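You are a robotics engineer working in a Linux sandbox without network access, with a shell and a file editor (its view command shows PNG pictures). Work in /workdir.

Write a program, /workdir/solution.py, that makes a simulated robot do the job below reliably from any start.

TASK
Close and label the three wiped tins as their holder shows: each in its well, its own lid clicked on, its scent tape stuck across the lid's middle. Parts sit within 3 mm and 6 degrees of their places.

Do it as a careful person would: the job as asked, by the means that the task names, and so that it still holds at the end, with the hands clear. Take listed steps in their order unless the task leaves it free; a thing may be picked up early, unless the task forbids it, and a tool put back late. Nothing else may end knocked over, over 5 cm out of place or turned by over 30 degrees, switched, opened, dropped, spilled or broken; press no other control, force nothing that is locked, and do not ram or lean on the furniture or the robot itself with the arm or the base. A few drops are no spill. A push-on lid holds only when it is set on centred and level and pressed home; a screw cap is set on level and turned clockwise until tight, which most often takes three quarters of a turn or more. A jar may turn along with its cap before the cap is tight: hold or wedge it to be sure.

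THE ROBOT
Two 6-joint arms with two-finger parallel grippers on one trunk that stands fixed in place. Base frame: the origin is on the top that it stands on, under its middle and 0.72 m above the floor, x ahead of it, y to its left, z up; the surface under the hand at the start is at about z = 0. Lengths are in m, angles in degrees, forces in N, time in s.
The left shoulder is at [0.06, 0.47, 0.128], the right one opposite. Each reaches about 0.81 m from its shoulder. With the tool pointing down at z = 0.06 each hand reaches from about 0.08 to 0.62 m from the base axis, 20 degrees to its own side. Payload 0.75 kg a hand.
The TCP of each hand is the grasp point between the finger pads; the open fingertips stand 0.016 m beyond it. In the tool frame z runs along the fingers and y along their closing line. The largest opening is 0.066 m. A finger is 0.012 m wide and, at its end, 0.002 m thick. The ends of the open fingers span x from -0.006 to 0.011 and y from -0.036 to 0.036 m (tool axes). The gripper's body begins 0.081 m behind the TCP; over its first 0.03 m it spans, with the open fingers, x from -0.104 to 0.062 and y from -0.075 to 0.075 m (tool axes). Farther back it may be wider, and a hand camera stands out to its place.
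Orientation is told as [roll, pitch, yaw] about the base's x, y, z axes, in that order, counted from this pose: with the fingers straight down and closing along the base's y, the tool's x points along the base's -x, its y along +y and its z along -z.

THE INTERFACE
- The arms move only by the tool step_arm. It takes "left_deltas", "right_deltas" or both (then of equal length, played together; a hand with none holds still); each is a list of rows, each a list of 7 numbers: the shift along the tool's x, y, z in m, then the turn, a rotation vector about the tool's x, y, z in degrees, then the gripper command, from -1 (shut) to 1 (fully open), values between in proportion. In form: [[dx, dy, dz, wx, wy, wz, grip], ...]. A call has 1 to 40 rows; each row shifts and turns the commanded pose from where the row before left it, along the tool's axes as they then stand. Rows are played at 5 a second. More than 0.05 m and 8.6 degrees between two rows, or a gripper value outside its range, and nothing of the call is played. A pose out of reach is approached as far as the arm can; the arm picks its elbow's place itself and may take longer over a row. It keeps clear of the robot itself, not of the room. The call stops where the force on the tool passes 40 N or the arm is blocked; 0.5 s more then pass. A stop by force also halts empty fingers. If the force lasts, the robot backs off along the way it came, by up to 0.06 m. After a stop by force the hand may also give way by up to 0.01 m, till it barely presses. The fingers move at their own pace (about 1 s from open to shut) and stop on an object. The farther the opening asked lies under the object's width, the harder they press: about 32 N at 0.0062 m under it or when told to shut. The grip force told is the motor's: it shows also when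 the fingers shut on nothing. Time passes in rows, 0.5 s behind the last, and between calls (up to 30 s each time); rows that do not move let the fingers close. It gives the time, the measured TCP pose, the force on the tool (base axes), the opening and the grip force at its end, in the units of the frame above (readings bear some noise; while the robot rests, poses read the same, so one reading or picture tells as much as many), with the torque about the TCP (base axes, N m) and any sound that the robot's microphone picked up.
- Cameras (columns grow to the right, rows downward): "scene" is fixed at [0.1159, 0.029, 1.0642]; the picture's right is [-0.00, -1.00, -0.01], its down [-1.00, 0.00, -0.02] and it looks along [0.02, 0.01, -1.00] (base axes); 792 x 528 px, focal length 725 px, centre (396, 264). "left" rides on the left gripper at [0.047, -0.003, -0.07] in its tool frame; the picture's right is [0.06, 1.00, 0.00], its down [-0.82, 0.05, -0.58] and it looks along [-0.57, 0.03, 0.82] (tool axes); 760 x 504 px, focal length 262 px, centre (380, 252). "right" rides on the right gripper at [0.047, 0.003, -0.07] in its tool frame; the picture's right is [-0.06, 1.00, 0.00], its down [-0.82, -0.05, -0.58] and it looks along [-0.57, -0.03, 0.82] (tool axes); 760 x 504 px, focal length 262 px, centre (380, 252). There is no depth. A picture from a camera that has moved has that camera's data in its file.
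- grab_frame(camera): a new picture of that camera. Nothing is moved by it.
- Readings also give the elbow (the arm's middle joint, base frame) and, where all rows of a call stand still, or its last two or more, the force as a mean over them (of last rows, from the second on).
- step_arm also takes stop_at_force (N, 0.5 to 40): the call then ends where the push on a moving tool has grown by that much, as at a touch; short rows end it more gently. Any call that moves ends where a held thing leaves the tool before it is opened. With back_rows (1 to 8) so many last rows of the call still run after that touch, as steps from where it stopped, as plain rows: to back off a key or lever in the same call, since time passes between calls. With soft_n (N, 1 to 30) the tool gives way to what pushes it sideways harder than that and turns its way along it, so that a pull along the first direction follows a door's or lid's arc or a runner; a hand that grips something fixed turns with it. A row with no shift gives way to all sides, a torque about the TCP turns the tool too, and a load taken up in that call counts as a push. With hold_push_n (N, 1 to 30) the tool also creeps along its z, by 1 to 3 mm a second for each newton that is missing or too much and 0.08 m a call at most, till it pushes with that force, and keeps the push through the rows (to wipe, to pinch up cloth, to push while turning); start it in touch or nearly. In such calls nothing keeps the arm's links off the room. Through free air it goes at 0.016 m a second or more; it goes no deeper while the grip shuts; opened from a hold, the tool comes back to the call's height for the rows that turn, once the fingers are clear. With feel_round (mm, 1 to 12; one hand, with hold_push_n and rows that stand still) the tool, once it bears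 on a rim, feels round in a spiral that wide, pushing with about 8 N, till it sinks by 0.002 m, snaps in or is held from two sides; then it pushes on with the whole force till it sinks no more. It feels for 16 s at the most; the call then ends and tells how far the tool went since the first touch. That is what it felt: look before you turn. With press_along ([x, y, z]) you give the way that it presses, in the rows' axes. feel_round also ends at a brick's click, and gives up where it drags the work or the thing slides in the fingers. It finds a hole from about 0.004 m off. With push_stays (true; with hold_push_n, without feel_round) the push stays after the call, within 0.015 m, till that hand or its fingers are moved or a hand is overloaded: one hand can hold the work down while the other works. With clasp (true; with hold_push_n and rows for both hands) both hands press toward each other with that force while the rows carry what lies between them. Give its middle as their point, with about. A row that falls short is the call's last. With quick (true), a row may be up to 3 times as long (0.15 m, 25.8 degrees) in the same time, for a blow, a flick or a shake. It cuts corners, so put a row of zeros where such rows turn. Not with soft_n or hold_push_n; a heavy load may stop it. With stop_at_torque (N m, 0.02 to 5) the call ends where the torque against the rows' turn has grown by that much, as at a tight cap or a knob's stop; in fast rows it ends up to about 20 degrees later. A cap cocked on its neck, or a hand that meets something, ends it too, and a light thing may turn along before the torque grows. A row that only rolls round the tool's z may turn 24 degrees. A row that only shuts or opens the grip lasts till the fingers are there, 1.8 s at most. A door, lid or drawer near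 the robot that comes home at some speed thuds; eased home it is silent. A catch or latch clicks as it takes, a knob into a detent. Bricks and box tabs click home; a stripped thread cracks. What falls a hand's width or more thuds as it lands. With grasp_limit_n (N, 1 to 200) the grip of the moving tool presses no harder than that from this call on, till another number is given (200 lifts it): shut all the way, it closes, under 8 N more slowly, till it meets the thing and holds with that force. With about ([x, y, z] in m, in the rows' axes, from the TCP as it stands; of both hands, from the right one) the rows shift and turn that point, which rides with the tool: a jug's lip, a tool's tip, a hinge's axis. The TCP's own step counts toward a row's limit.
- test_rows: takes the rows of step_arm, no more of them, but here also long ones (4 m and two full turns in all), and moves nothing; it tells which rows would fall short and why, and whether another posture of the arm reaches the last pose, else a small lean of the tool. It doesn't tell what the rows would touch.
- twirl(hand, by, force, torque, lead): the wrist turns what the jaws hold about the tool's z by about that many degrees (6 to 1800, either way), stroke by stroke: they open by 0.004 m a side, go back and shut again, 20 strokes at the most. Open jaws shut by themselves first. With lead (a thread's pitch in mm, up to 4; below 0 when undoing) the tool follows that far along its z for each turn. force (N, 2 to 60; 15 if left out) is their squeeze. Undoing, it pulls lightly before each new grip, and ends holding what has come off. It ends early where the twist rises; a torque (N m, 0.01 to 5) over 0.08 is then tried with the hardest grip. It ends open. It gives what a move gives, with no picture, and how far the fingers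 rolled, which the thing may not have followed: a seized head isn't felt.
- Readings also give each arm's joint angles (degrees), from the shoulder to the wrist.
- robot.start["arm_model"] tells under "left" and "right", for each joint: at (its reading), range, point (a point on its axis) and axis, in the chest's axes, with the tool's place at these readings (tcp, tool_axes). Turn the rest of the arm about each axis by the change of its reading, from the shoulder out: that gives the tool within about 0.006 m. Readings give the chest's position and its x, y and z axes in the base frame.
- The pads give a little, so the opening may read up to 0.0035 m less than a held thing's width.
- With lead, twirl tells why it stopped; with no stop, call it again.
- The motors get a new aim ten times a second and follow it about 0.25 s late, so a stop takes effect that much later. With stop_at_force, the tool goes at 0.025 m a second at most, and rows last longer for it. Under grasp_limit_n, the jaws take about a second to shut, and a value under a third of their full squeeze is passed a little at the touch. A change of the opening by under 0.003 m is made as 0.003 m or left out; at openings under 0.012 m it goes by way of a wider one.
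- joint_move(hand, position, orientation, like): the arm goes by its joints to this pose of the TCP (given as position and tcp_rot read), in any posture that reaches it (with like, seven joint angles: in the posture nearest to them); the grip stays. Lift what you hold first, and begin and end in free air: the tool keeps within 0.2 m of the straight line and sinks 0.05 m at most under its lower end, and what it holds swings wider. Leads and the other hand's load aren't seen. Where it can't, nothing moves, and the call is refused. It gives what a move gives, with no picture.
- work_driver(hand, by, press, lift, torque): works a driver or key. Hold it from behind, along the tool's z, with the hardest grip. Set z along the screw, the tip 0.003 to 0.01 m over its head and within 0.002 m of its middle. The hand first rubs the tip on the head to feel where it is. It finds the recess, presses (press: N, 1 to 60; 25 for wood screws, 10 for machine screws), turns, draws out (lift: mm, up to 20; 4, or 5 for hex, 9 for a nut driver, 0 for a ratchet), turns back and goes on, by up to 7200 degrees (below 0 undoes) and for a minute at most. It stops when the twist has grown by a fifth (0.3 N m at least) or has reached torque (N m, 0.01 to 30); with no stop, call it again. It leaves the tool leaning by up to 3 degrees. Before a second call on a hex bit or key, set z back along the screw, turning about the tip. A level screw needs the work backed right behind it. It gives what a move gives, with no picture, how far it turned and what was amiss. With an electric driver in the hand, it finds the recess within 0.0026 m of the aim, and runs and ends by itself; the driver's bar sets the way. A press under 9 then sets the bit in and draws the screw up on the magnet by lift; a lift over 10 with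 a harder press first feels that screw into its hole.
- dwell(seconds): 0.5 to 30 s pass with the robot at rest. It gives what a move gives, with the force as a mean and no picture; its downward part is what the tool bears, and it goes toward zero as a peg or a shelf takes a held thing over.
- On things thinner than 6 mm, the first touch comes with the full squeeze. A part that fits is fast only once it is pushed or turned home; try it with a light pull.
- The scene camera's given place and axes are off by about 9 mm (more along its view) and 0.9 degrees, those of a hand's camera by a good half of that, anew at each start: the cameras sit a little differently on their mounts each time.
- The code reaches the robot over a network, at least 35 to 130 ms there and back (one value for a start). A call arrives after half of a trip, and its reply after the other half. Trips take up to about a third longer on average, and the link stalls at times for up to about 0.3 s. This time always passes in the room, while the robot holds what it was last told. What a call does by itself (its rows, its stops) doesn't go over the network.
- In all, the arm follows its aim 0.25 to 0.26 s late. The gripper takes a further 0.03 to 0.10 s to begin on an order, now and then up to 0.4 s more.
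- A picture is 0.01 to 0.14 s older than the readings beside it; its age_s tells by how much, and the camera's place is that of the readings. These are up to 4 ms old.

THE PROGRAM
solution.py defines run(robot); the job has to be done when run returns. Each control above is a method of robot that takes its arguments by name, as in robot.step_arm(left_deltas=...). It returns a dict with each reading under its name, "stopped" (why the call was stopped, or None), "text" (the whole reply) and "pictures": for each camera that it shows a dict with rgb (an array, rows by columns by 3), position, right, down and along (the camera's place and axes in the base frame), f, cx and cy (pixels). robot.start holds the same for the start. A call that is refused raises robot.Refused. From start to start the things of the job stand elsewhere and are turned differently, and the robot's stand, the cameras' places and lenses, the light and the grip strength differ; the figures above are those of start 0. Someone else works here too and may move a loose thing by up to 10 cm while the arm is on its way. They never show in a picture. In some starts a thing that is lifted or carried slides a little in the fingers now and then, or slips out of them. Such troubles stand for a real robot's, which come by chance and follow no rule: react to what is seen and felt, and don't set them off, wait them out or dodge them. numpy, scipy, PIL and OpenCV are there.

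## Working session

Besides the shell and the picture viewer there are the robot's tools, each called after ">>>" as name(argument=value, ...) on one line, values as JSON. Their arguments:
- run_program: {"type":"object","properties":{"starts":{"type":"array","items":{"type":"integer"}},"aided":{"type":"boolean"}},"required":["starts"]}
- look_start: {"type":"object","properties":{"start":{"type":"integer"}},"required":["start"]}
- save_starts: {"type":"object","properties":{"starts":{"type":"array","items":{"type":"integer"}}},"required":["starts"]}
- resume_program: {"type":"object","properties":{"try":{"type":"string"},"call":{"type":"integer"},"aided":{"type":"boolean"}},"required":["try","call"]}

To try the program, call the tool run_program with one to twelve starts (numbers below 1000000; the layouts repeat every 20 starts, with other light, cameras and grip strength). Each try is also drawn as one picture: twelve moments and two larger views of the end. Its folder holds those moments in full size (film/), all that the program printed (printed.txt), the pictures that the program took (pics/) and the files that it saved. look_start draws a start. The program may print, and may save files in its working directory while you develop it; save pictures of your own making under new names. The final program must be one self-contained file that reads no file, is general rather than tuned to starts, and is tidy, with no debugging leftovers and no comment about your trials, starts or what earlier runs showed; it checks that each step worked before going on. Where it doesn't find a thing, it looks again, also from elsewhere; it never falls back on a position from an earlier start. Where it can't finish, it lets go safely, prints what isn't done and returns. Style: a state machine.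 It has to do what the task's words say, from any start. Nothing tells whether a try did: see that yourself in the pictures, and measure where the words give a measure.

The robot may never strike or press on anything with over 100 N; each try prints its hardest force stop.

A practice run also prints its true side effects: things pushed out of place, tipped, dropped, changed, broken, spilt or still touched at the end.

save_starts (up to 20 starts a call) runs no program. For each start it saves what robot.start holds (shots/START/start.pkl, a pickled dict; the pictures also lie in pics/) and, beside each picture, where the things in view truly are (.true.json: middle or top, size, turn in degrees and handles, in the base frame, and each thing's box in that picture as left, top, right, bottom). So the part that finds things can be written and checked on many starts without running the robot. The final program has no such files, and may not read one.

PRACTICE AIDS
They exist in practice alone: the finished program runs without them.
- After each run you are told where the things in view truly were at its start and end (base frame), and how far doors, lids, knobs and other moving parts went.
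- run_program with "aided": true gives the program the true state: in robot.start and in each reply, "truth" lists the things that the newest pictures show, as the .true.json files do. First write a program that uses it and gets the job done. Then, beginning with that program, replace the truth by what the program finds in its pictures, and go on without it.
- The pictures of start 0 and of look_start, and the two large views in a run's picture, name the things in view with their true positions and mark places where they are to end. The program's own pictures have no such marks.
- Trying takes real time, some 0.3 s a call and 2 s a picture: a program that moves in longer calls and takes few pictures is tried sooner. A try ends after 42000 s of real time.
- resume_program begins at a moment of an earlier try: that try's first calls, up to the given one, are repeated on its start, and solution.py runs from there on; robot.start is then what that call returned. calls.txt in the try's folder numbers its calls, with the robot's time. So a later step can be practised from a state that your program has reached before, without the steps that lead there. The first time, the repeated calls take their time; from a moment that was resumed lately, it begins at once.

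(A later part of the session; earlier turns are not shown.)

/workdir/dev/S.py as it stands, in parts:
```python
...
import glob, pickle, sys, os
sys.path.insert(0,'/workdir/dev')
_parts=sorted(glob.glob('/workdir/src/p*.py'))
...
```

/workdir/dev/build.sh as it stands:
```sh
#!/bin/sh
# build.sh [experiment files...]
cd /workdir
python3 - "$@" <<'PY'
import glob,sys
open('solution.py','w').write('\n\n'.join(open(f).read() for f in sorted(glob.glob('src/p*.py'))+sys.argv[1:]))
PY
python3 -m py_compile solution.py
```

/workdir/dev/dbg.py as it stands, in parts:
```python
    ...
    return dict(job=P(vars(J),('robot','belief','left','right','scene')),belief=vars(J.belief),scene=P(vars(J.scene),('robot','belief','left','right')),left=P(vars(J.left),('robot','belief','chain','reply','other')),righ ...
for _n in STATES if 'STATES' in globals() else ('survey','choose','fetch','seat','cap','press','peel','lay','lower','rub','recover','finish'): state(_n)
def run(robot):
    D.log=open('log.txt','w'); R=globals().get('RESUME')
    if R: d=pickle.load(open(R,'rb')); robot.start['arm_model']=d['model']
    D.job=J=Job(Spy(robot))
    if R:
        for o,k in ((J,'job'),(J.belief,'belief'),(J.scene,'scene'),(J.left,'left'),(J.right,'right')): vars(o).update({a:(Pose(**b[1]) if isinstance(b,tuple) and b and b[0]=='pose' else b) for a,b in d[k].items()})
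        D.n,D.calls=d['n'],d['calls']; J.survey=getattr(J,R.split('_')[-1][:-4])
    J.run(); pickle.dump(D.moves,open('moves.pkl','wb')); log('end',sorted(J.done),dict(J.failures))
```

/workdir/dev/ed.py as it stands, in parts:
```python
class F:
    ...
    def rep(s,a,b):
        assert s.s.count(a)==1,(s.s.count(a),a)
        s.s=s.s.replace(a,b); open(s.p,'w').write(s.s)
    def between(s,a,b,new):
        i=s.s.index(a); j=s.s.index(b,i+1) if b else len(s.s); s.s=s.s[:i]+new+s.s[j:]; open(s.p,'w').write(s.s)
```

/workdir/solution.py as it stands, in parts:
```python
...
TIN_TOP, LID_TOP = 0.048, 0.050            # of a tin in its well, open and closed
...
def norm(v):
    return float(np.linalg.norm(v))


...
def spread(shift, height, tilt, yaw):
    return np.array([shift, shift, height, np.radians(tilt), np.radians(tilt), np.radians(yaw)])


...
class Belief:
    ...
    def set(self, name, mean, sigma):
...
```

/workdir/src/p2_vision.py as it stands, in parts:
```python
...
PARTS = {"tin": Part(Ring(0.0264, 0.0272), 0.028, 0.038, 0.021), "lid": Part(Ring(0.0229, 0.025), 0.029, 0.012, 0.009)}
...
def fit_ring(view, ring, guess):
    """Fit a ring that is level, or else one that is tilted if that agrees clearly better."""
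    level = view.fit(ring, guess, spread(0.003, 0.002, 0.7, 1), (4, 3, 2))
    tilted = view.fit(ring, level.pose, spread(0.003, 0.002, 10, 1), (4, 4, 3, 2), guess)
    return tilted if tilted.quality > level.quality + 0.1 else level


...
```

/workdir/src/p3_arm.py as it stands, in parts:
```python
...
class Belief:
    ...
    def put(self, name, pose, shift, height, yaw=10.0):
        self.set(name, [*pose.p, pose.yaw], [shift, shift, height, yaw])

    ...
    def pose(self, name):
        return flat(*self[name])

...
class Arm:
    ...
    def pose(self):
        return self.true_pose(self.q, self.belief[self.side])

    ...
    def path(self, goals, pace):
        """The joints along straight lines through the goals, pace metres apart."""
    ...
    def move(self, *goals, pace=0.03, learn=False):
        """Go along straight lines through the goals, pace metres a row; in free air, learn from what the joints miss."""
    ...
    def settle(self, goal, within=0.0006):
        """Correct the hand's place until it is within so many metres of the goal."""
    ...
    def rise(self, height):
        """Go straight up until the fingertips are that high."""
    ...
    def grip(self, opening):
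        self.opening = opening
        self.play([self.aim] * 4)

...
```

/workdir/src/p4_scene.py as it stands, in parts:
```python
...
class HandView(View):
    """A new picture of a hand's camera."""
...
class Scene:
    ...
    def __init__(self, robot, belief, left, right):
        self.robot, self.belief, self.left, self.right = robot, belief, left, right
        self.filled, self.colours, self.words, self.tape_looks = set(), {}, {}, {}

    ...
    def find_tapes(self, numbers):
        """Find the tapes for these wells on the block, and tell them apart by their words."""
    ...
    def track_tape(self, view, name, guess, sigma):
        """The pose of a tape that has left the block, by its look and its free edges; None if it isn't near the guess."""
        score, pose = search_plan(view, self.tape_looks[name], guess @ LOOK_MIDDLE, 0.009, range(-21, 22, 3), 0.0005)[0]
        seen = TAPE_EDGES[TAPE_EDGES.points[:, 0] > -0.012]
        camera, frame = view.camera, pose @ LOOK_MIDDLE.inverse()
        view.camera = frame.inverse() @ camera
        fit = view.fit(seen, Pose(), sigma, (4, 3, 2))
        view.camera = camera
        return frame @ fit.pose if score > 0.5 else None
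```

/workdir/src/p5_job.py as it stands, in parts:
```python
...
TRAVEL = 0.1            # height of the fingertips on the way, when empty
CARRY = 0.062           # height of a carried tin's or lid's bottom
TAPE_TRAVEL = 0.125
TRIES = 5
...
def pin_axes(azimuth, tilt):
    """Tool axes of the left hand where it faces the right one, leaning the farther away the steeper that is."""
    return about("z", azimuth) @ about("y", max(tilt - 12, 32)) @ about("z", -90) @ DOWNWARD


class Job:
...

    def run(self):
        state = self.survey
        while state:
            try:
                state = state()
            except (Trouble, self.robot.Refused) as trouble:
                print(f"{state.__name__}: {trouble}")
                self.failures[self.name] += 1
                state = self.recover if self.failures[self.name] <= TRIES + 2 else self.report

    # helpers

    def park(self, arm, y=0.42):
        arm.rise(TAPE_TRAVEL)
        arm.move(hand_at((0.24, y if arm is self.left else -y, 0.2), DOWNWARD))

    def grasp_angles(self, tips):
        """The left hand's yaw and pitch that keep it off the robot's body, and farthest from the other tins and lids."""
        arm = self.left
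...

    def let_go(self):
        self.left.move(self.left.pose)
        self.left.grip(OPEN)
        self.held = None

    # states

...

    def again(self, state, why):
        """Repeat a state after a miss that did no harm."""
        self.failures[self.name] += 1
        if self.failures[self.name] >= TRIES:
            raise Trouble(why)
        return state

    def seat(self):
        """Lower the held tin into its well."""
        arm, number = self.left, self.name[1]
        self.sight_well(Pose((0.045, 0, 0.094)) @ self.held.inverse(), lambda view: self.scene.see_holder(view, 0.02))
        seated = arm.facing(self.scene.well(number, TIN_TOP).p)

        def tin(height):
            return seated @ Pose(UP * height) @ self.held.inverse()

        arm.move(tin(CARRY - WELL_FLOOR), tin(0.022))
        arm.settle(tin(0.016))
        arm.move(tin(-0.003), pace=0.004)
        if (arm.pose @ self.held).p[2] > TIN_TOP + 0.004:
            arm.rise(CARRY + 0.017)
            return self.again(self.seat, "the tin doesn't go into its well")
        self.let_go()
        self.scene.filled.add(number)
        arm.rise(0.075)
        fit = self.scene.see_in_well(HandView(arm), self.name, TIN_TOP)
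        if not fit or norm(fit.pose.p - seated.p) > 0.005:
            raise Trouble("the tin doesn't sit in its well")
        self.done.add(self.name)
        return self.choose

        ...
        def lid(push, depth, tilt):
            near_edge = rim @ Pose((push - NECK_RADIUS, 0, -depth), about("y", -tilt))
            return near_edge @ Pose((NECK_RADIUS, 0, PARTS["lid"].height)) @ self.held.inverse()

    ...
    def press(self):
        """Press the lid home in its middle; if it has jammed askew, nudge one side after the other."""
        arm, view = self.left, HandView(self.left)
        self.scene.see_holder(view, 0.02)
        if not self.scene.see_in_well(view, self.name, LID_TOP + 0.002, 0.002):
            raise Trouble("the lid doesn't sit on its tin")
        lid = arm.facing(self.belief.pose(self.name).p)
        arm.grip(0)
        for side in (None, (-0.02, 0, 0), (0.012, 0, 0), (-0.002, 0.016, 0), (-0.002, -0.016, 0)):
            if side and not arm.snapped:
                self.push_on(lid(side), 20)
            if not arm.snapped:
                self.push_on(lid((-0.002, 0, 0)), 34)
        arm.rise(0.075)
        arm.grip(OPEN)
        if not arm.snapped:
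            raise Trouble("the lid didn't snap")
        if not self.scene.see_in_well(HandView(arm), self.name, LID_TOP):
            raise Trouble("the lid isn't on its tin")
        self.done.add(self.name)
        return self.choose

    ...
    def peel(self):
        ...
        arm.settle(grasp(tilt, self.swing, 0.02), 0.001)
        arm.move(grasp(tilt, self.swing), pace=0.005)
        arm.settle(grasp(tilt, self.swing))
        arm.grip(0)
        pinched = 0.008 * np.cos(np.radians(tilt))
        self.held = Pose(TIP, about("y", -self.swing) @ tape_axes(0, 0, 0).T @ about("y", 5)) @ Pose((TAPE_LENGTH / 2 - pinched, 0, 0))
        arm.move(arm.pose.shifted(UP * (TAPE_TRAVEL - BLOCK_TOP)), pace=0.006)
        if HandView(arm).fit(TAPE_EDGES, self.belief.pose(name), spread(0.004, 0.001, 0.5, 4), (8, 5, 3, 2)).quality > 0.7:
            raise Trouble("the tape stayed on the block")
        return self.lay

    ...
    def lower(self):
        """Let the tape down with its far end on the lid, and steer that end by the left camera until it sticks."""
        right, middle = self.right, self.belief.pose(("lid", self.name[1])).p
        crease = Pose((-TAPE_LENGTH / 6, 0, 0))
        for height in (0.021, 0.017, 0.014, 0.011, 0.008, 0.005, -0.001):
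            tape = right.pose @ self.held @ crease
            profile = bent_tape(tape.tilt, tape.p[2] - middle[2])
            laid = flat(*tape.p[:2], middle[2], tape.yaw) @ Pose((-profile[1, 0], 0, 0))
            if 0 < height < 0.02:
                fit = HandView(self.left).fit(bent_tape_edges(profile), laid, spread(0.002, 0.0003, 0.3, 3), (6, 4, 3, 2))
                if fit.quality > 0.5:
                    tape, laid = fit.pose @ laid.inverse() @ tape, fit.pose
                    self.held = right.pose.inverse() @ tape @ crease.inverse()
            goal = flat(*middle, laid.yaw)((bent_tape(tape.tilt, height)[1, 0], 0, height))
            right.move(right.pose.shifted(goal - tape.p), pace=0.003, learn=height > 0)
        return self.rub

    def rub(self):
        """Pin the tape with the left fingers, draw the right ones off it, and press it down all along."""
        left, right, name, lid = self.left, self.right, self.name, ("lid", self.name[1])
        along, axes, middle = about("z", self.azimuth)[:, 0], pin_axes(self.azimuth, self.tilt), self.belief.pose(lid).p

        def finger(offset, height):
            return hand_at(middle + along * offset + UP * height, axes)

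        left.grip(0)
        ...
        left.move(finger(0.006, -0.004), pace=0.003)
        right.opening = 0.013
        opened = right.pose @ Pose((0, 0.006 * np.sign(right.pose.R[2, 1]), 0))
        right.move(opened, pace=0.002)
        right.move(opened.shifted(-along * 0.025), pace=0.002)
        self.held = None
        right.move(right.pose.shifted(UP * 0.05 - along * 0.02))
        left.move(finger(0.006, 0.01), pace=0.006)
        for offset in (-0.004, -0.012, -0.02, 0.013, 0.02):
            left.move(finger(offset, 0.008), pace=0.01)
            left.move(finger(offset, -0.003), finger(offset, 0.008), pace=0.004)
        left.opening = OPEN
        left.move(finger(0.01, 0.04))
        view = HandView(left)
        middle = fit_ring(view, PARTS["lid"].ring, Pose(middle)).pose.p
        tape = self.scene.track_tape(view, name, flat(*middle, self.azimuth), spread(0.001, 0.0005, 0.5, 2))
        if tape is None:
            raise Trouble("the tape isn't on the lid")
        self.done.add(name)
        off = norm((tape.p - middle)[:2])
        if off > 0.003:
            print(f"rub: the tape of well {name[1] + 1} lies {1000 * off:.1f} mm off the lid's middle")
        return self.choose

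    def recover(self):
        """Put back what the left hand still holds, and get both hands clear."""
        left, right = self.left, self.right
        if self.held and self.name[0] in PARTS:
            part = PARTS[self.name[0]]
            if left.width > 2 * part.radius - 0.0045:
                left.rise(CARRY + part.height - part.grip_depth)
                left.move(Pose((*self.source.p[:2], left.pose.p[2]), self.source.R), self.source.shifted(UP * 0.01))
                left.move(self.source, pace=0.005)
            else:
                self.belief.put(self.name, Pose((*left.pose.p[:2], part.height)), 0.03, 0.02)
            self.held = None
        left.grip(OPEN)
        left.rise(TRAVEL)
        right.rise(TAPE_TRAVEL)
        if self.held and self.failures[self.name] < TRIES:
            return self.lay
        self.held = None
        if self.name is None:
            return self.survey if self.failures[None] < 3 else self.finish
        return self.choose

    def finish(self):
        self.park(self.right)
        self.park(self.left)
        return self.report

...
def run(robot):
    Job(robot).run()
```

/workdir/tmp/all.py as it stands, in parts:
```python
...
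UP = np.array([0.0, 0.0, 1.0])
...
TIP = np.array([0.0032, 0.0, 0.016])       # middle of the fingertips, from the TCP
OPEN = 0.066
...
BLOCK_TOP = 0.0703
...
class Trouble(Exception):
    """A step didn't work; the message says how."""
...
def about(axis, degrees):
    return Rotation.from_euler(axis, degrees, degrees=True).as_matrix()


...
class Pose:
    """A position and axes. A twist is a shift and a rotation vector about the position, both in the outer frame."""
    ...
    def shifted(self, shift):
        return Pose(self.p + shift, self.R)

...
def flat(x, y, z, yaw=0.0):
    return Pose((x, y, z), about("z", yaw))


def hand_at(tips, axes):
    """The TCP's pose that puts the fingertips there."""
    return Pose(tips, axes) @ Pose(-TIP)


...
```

View /workdir/runs/032_start17/film.png

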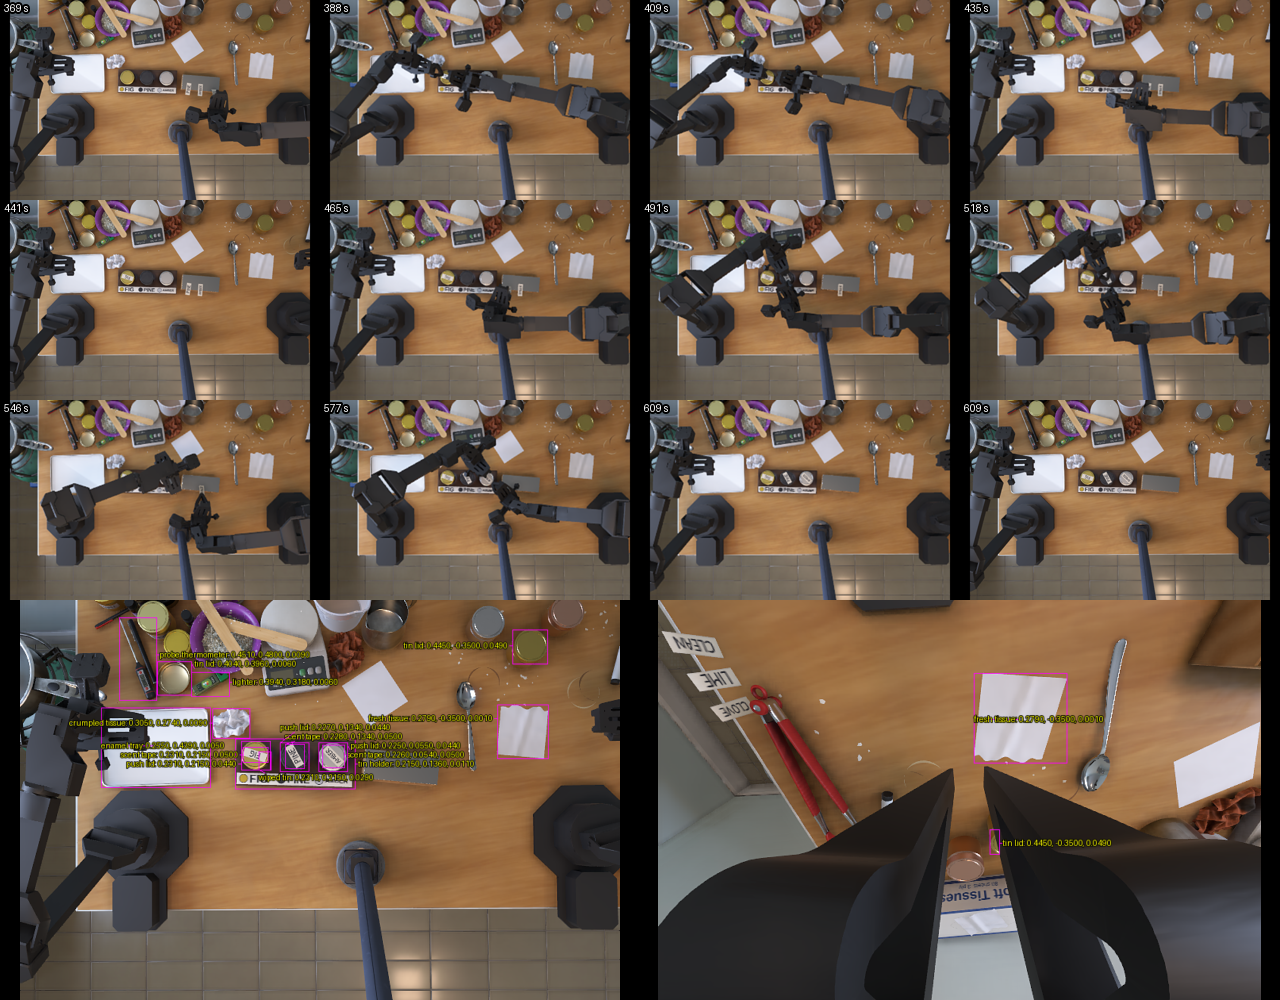

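```bash
cd /workdir && cat dev/ed.py && cat dev/R.py && cp -r src dev/old/src_c4 && cat > /tmp/e1.py <<'EOF'
import sys; sys.path.insert(0,'/workdir/dev')
from ed import F
f=F('src/p5_job.py')
f.between('    def run(self):\n        state = self.survey','    # helpers','''    def run(self):
        after_trouble = {self.seat: self.put_back, self.cap: self.put_back, self.peel: self.back_off, self.lay: self.lift,
                         self.lower: self.pin, self.pin: self.release, self.finish: self.report}
        state = self.survey
        while state:
            try:
                state = state()
            except (Trouble, self.robot.Refused) as trouble:
                print(f"{state.__name__}: {trouble}")
                self.failures[self.name] += 1
                state = after_trouble.get(state, self.withdraw) if self.failures[self.name] < 2 * TRIES else self.report

''')
f.rep('''    def let_go(self):
''','''    def again(self, state, why):
        """Repeat a state after a miss that did no harm."""
        self.failures[self.name] += 1
        if self.failures[self.name] >= TRIES:
            raise Trouble(why)
        return state

    def let_go(self):
''')
f.between('''    def again(self, state, why):
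        """Repeat a state after a miss that did no harm."""
        self.failures[self.name] += 1
        if self.failures[self.name] >= TRIES:
            raise Trouble(why)
        return state

    def seat''','''(self):
        """Lower the held tin''','''    def seat''')
f.rep('''        arm.grip(0)
        pinched =''','''        arm.grip(0)
        self.source, pinched = arm.pose,''')
f.rep('''            raise Trouble("the tape stayed on the block")
''','''            self.held = None
            raise Trouble("the tape stayed on the block")
''')
f.rep('''        return self.rub

    def rub(self):''','''        return self.pin

    def rub(self):''')
f.between('    def rub(self):','''        for offset in (-0.004, -0.012''','''    def over_tape(self, offset, height):
        """The left hand's pose with its fingertips over the laid tape, that far along it from the lid's middle."""
        tips = flat(*self.belief.pose(("lid", self.name[1])).p, self.azimuth)((offset, 0, height))
        return hand_at(tips, pin_axes(self.azimuth, self.tilt))

    def pin(self):
        """Hold the tape down with the left fingers, since it sticks to the right ones too."""
        self.left.grip(0)
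        self.left.move(self.over_tape(0.006, 0.012), pace=0.01)
        self.left.move(self.over_tape(0.006, 0.008))
        self.left.move(self.over_tape(0.006, -0.004), pace=0.003)
        return self.release

    def release(self):
        """Open the right fingers and draw them off the tape, level with the lid."""
        right, along = self.right, about("z", self.azimuth)[:, 0]
        self.held, right.opening = None, 0.013
        opened = right.pose @ Pose((0, 0.006 * np.sign(right.pose.R[2, 1]), 0))
        right.move(opened, pace=0.002)
        right.move(opened.shifted(-along * 0.025), pace=0.002)
        right.move(right.pose.shifted(UP * 0.05 - along * 0.02))
        return self.rub

    def rub(self):
        """Press the tape down all along, and see where it lies."""
        left, name, finger = self.left, self.name, self.over_tape
        left.move(finger(0.006, 0.01), pace=0.006)
''')
f.rep('''fit_ring(view, PARTS["lid"].ring, Pose(middle)).pose.p''','''fit_ring(view, PARTS["lid"].ring, Pose(self.belief.pose(("lid", name[1])).p)).pose.p''')
f.between('    def recover(self):','    def finish(self):','''    def put_back(self):
        """Set a tin or lid down where it was taken; if it has fallen, note where that was."""
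        left, part = self.left, PARTS[self.name[0]]
        if self.held and left.width > 2 * part.radius - 0.0045:
            left.rise(CARRY + part.height - part.grip_depth)
            left.move(Pose((*self.source.p[:2], left.pose.p[2]), self.source.R), self.source.shifted(UP * 0.02))
            left.settle(self.source.shifted(UP * 0.015), 0.001)
            left.move(self.source, pace=0.005)
            self.let_go()
        elif self.held:
            self.belief.put(self.name, Pose((*left.pose.p[:2], part.height)), 0.03, 0.02)
        return self.withdraw

    def back_off(self):
        """Draw the right fingers back from the block, so that they don't lift a tape with them."""
        if self.held:
            return self.lift
        self.right.grip(0.024)
        if self.right.pose(TIP)[2] < BLOCK_TOP + 0.02:
            self.right.move(self.right.pose @ Pose((0, 0, -0.03)), pace=0.005)
        return self.withdraw

    def lift(self):
        """Raise the held tape for another try; after the last one, stick it back on the block."""
        self.left.rise(TAPE_TRAVEL)
        self.right.rise(TAPE_TRAVEL)
        if self.failures[self.name] < TRIES:
            return self.lay
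        self.park(self.left)
        self.held = None
        self.right.move(self.source.shifted(UP * (TAPE_TRAVEL - BLOCK_TOP)))
        self.right.move(self.source, pace=0.006)
        return self.back_off

    def withdraw(self):
        """Open the left hand, and get both hands clear."""
        self.held = None
        self.left.grip(OPEN)
        self.left.rise(TRAVEL)
        self.right.rise(TAPE_TRAVEL)
        if self.name is None:
            return self.survey if self.failures[None] < 3 else self.finish
        return self.choose

''')
EOF
python3 /tmp/e1.py; sed -n 255,300p src/p5_job.py
```

```text
class F:
    def __init__(s,p): s.p='/workdir/'+p; s.s=open(s.p).read()
    def rep(s,a,b):
        assert s.s.count(a)==1,(s.s.count(a),a)
        s.s=s.s.replace(a,b); open(s.p,'w').write(s.s)
    def between(s,a,b,new):
        i=s.s.index(a); j=s.s.index(b,i+1) if b else len(s.s); s.s=s.s[:i]+new+s.s[j:]; open(s.p,'w').write(s.s)
# summary of runs: python3 dev/R.py 026 [more]
import glob,sys,re,pickle,numpy as np
for run in sys.argv[1:]:
  for d in sorted(glob.glob(f'/workdir/runs/{run}_*'),key=lambda d:int(d.split('start')[1])):
    L=open(d+'/log.txt').read().split('\n'); print('##',d.split('/')[-1],L[-2][:14],'done',L[-2].count("('")-L[-2].split('] {')[-1].count("('"),L[-2].split('] {')[-1][:-1])
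    st=''
    for i,l in enumerate(L):
        if '== ' in l: st=l.split('== ')[1]
        if re.search('TROUBLE|AGAIN',l) or ('!!' in l and 'snap' not in l): print('   ',st,'|',l[:200])
        if 'track' in l and st.startswith('rub'): print('    tape',l.split('track')[1][:42],re.findall(r'T\[[^\]]*\]',l))
            raise Trouble("the lid didn't snap")
        if not self.scene.see_in_well(HandView(arm), self.name, LID_TOP):
            raise Trouble("the lid isn't on its tin")
        self.done.add(self.name)
        return self.choose

    def laying_plan(self, swing):
        """The least awkward way for the right hand to lay a tape on the lid: its cost, azimuth and tilt."""
        lid = self.scene.well(self.name[1], LID_TOP).p

        def cost(azimuth, tilt):
            axes, tips = tape_axes(azimuth, tilt, swing), lid - about("z", azimuth)[:, 0] * 0.017
            goals = [hand_at(np.r_[tips[:2], TAPE_TRAVEL], axes), hand_at(tips, axes)]
            return self.right.awkwardness(goals) + 0.02 * abs(azimuth + swing - 40) + 0.08 * abs(tilt - 45)

        return min((cost(*way), *way) for way in itertools.product(range(-15, 91, 15), (40, 45, 52)))

    def peel(self):
        """Pinch a tape's free end and peel it off the block."""
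        arm, name = self.right, self.name
        self.park(self.left)
        arm.rise(TAPE_TRAVEL)
        arm.opening = OPEN
        if name not in self.belief.index or self.failures[name]:
            self.park(arm)
            self.scene.find_tapes([number for number in range(3) if ("tape", number) not in self.done])

        def grasp(tilt, swing, back=0.0, up=0.0):
            tape = self.belief.pose(name)
            tips = tape((0.008 - TAPE_LENGTH / 2, 0, up - 0.001)) - back * tape_axes(tape.yaw, tilt, 0)[:, 2]
            return hand_at(tips, tape_axes(tape.yaw, tilt, swing))

        def approach(tilt, swing):
            return [grasp(70, swing, 0.04, 0.03), grasp(tilt + 15, swing, 0.045, 0.01), grasp(tilt, swing, 0.025), grasp(tilt, swing)]

        ways = itertools.product((35, 45, 55), (0, 15, 30))
        tilt, self.swing = min(ways, key=lambda way: arm.awkwardness(approach(*way)) + 0.04 * way[0] + 0.02 * way[1])
        arm.opening = 0.03
        arm.move(*approach(tilt, self.swing)[:2])
        if not self.scene.see_tape(HandView(arm), name, (8, 5, 3, 2)):
            raise Trouble("the tape isn't where it was")
        arm.move(grasp(tilt, self.swing, 0.025))
        if not self.scene.see_tape(HandView(arm), name, (4, 3, 2)):
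            raise Trouble("the tape isn't where it was")
        arm.opening = 0.024
        arm.settle(grasp(tilt, self.swing, 0.02), 0.001)
```

```bash
cd /workdir && cat > /tmp/e2.py <<'EOF'
import sys; sys.path.insert(0,'/workdir/dev')
from ed import F
f=F('src/p5_job.py')
f.rep('''self.scene.find_tapes([number for number in range(3) if ("tape", number) not in self.done])''','''self.scene.find_tapes(sorted(self.scene.on_block | {name[1]}))''')
f.rep('''            raise Trouble("the tape stayed on the block")
''','''            raise Trouble("the tape stayed on the block")
        self.scene.on_block.discard(name[1])
''')
f.between('    def rub(self):','    def put_back(self):','''    def rub(self):
        """Press the tape down all along."""
        left, finger = self.left, self.over_tape
        left.move(finger(0.006, 0.01), pace=0.006)
        for offset in (-0.004, -0.012, -0.02, 0.013, 0.02):
            left.move(finger(offset, 0.008), pace=0.01)
            left.move(finger(offset, -0.003), finger(offset, 0.008), pace=0.004)
        return self.inspect

    def inspect(self):
        """See that the tape lies across the lid's middle."""
        left, lid = self.left, Pose(self.belief.pose(("lid", self.name[1])).p)
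        left.rise(LID_TOP + 0.015)
        left.opening = OPEN
        for stand in (self.over_tape(0.01, 0.04), self.over_tape(0.03, 0.055), self.over_tape(0, 0.07)):
            left.move(stand)
            view = HandView(left)
            middle = fit_ring(view, PARTS["lid"].ring, lid).pose.p
            tape = self.scene.track_tape(view, self.name, flat(*middle, self.azimuth), spread(0.001, 0.0005, 0.5, 2))
            if tape and norm((tape.p - middle)[:2]) < 0.003:
                self.done.add(self.name)
                return self.choose
        self.failures[self.name] = TRIES      # a tape that is stuck down can't be taken up again
        raise Trouble("the tape doesn't lie across the lid's middle")

''')
f.rep('''self.lower: self.pin, self.pin: self.release, self.finish: self.report}''','''self.lower: self.pin, self.pin: self.release, self.release: self.rub, self.rub: self.inspect,
                         self.finish: self.report}''')
f.rep('''"""Raise the held tape for another try; after the last one, stick it back on the block."""''','''"""Raise the held tape for a second try; after that, stick it back on the block."""''')
f.rep('''        if self.failures[self.name] < TRIES:
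            return self.lay''','''        if self.failures[self.name] in (1, 3):
            return self.lay''')
f=F('src/p4_scene.py')
f.rep('''self.filled, self.colours, self.words, self.tape_looks = set(), {}, {}, {}''','''self.filled, self.on_block = set(), {0, 1, 2}
        self.colours, self.words, self.tape_looks = {}, {}, {}''')
f.rep('0.009, range(-21, 22, 3)','0.012, range(-30, 31, 3)')
f=F('dev/dbg.py')
f.rep("'lower','rub','recover','finish')","'lower','pin','release','rub','inspect','put_back','back_off','lift','withdraw','finish')")
f.rep("J.survey=getattr(J,R.split('_')[-1][:-4])","J.survey=getattr(J,R.split('/')[-1][11:-4])")
f=F('dev/R.py')
f.rep("st.startswith('rub')","st.startswith(('rub','inspect'))")
EOF
python3 /tmp/e2.py; dev/build.sh dev/dbg.py; python3 -m pyflakes solution.py 2>/dev/null | head; grep -n "self.source, pinched" -A3 src/p5_job.py
```

```text
305:        self.source, pinched = arm.pose, 0.008 * np.cos(np.radians(tilt))
306-        self.held = Pose(TIP, about("y", -self.swing) @ tape_axes(0, 0, 0).T @ about("y", 5)) @ Pose((TAPE_LENGTH / 2 - pinched, 0, 0))
307-        arm.move(arm.pose.shifted(UP * (TAPE_TRAVEL - BLOCK_TOP)), pace=0.006)
308-        if HandView(arm).fit(TAPE_EDGES, self.belief.pose(name), spread(0.004, 0.001, 0.5, 4), (8, 5, 3, 2)).quality > 0.7:
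```

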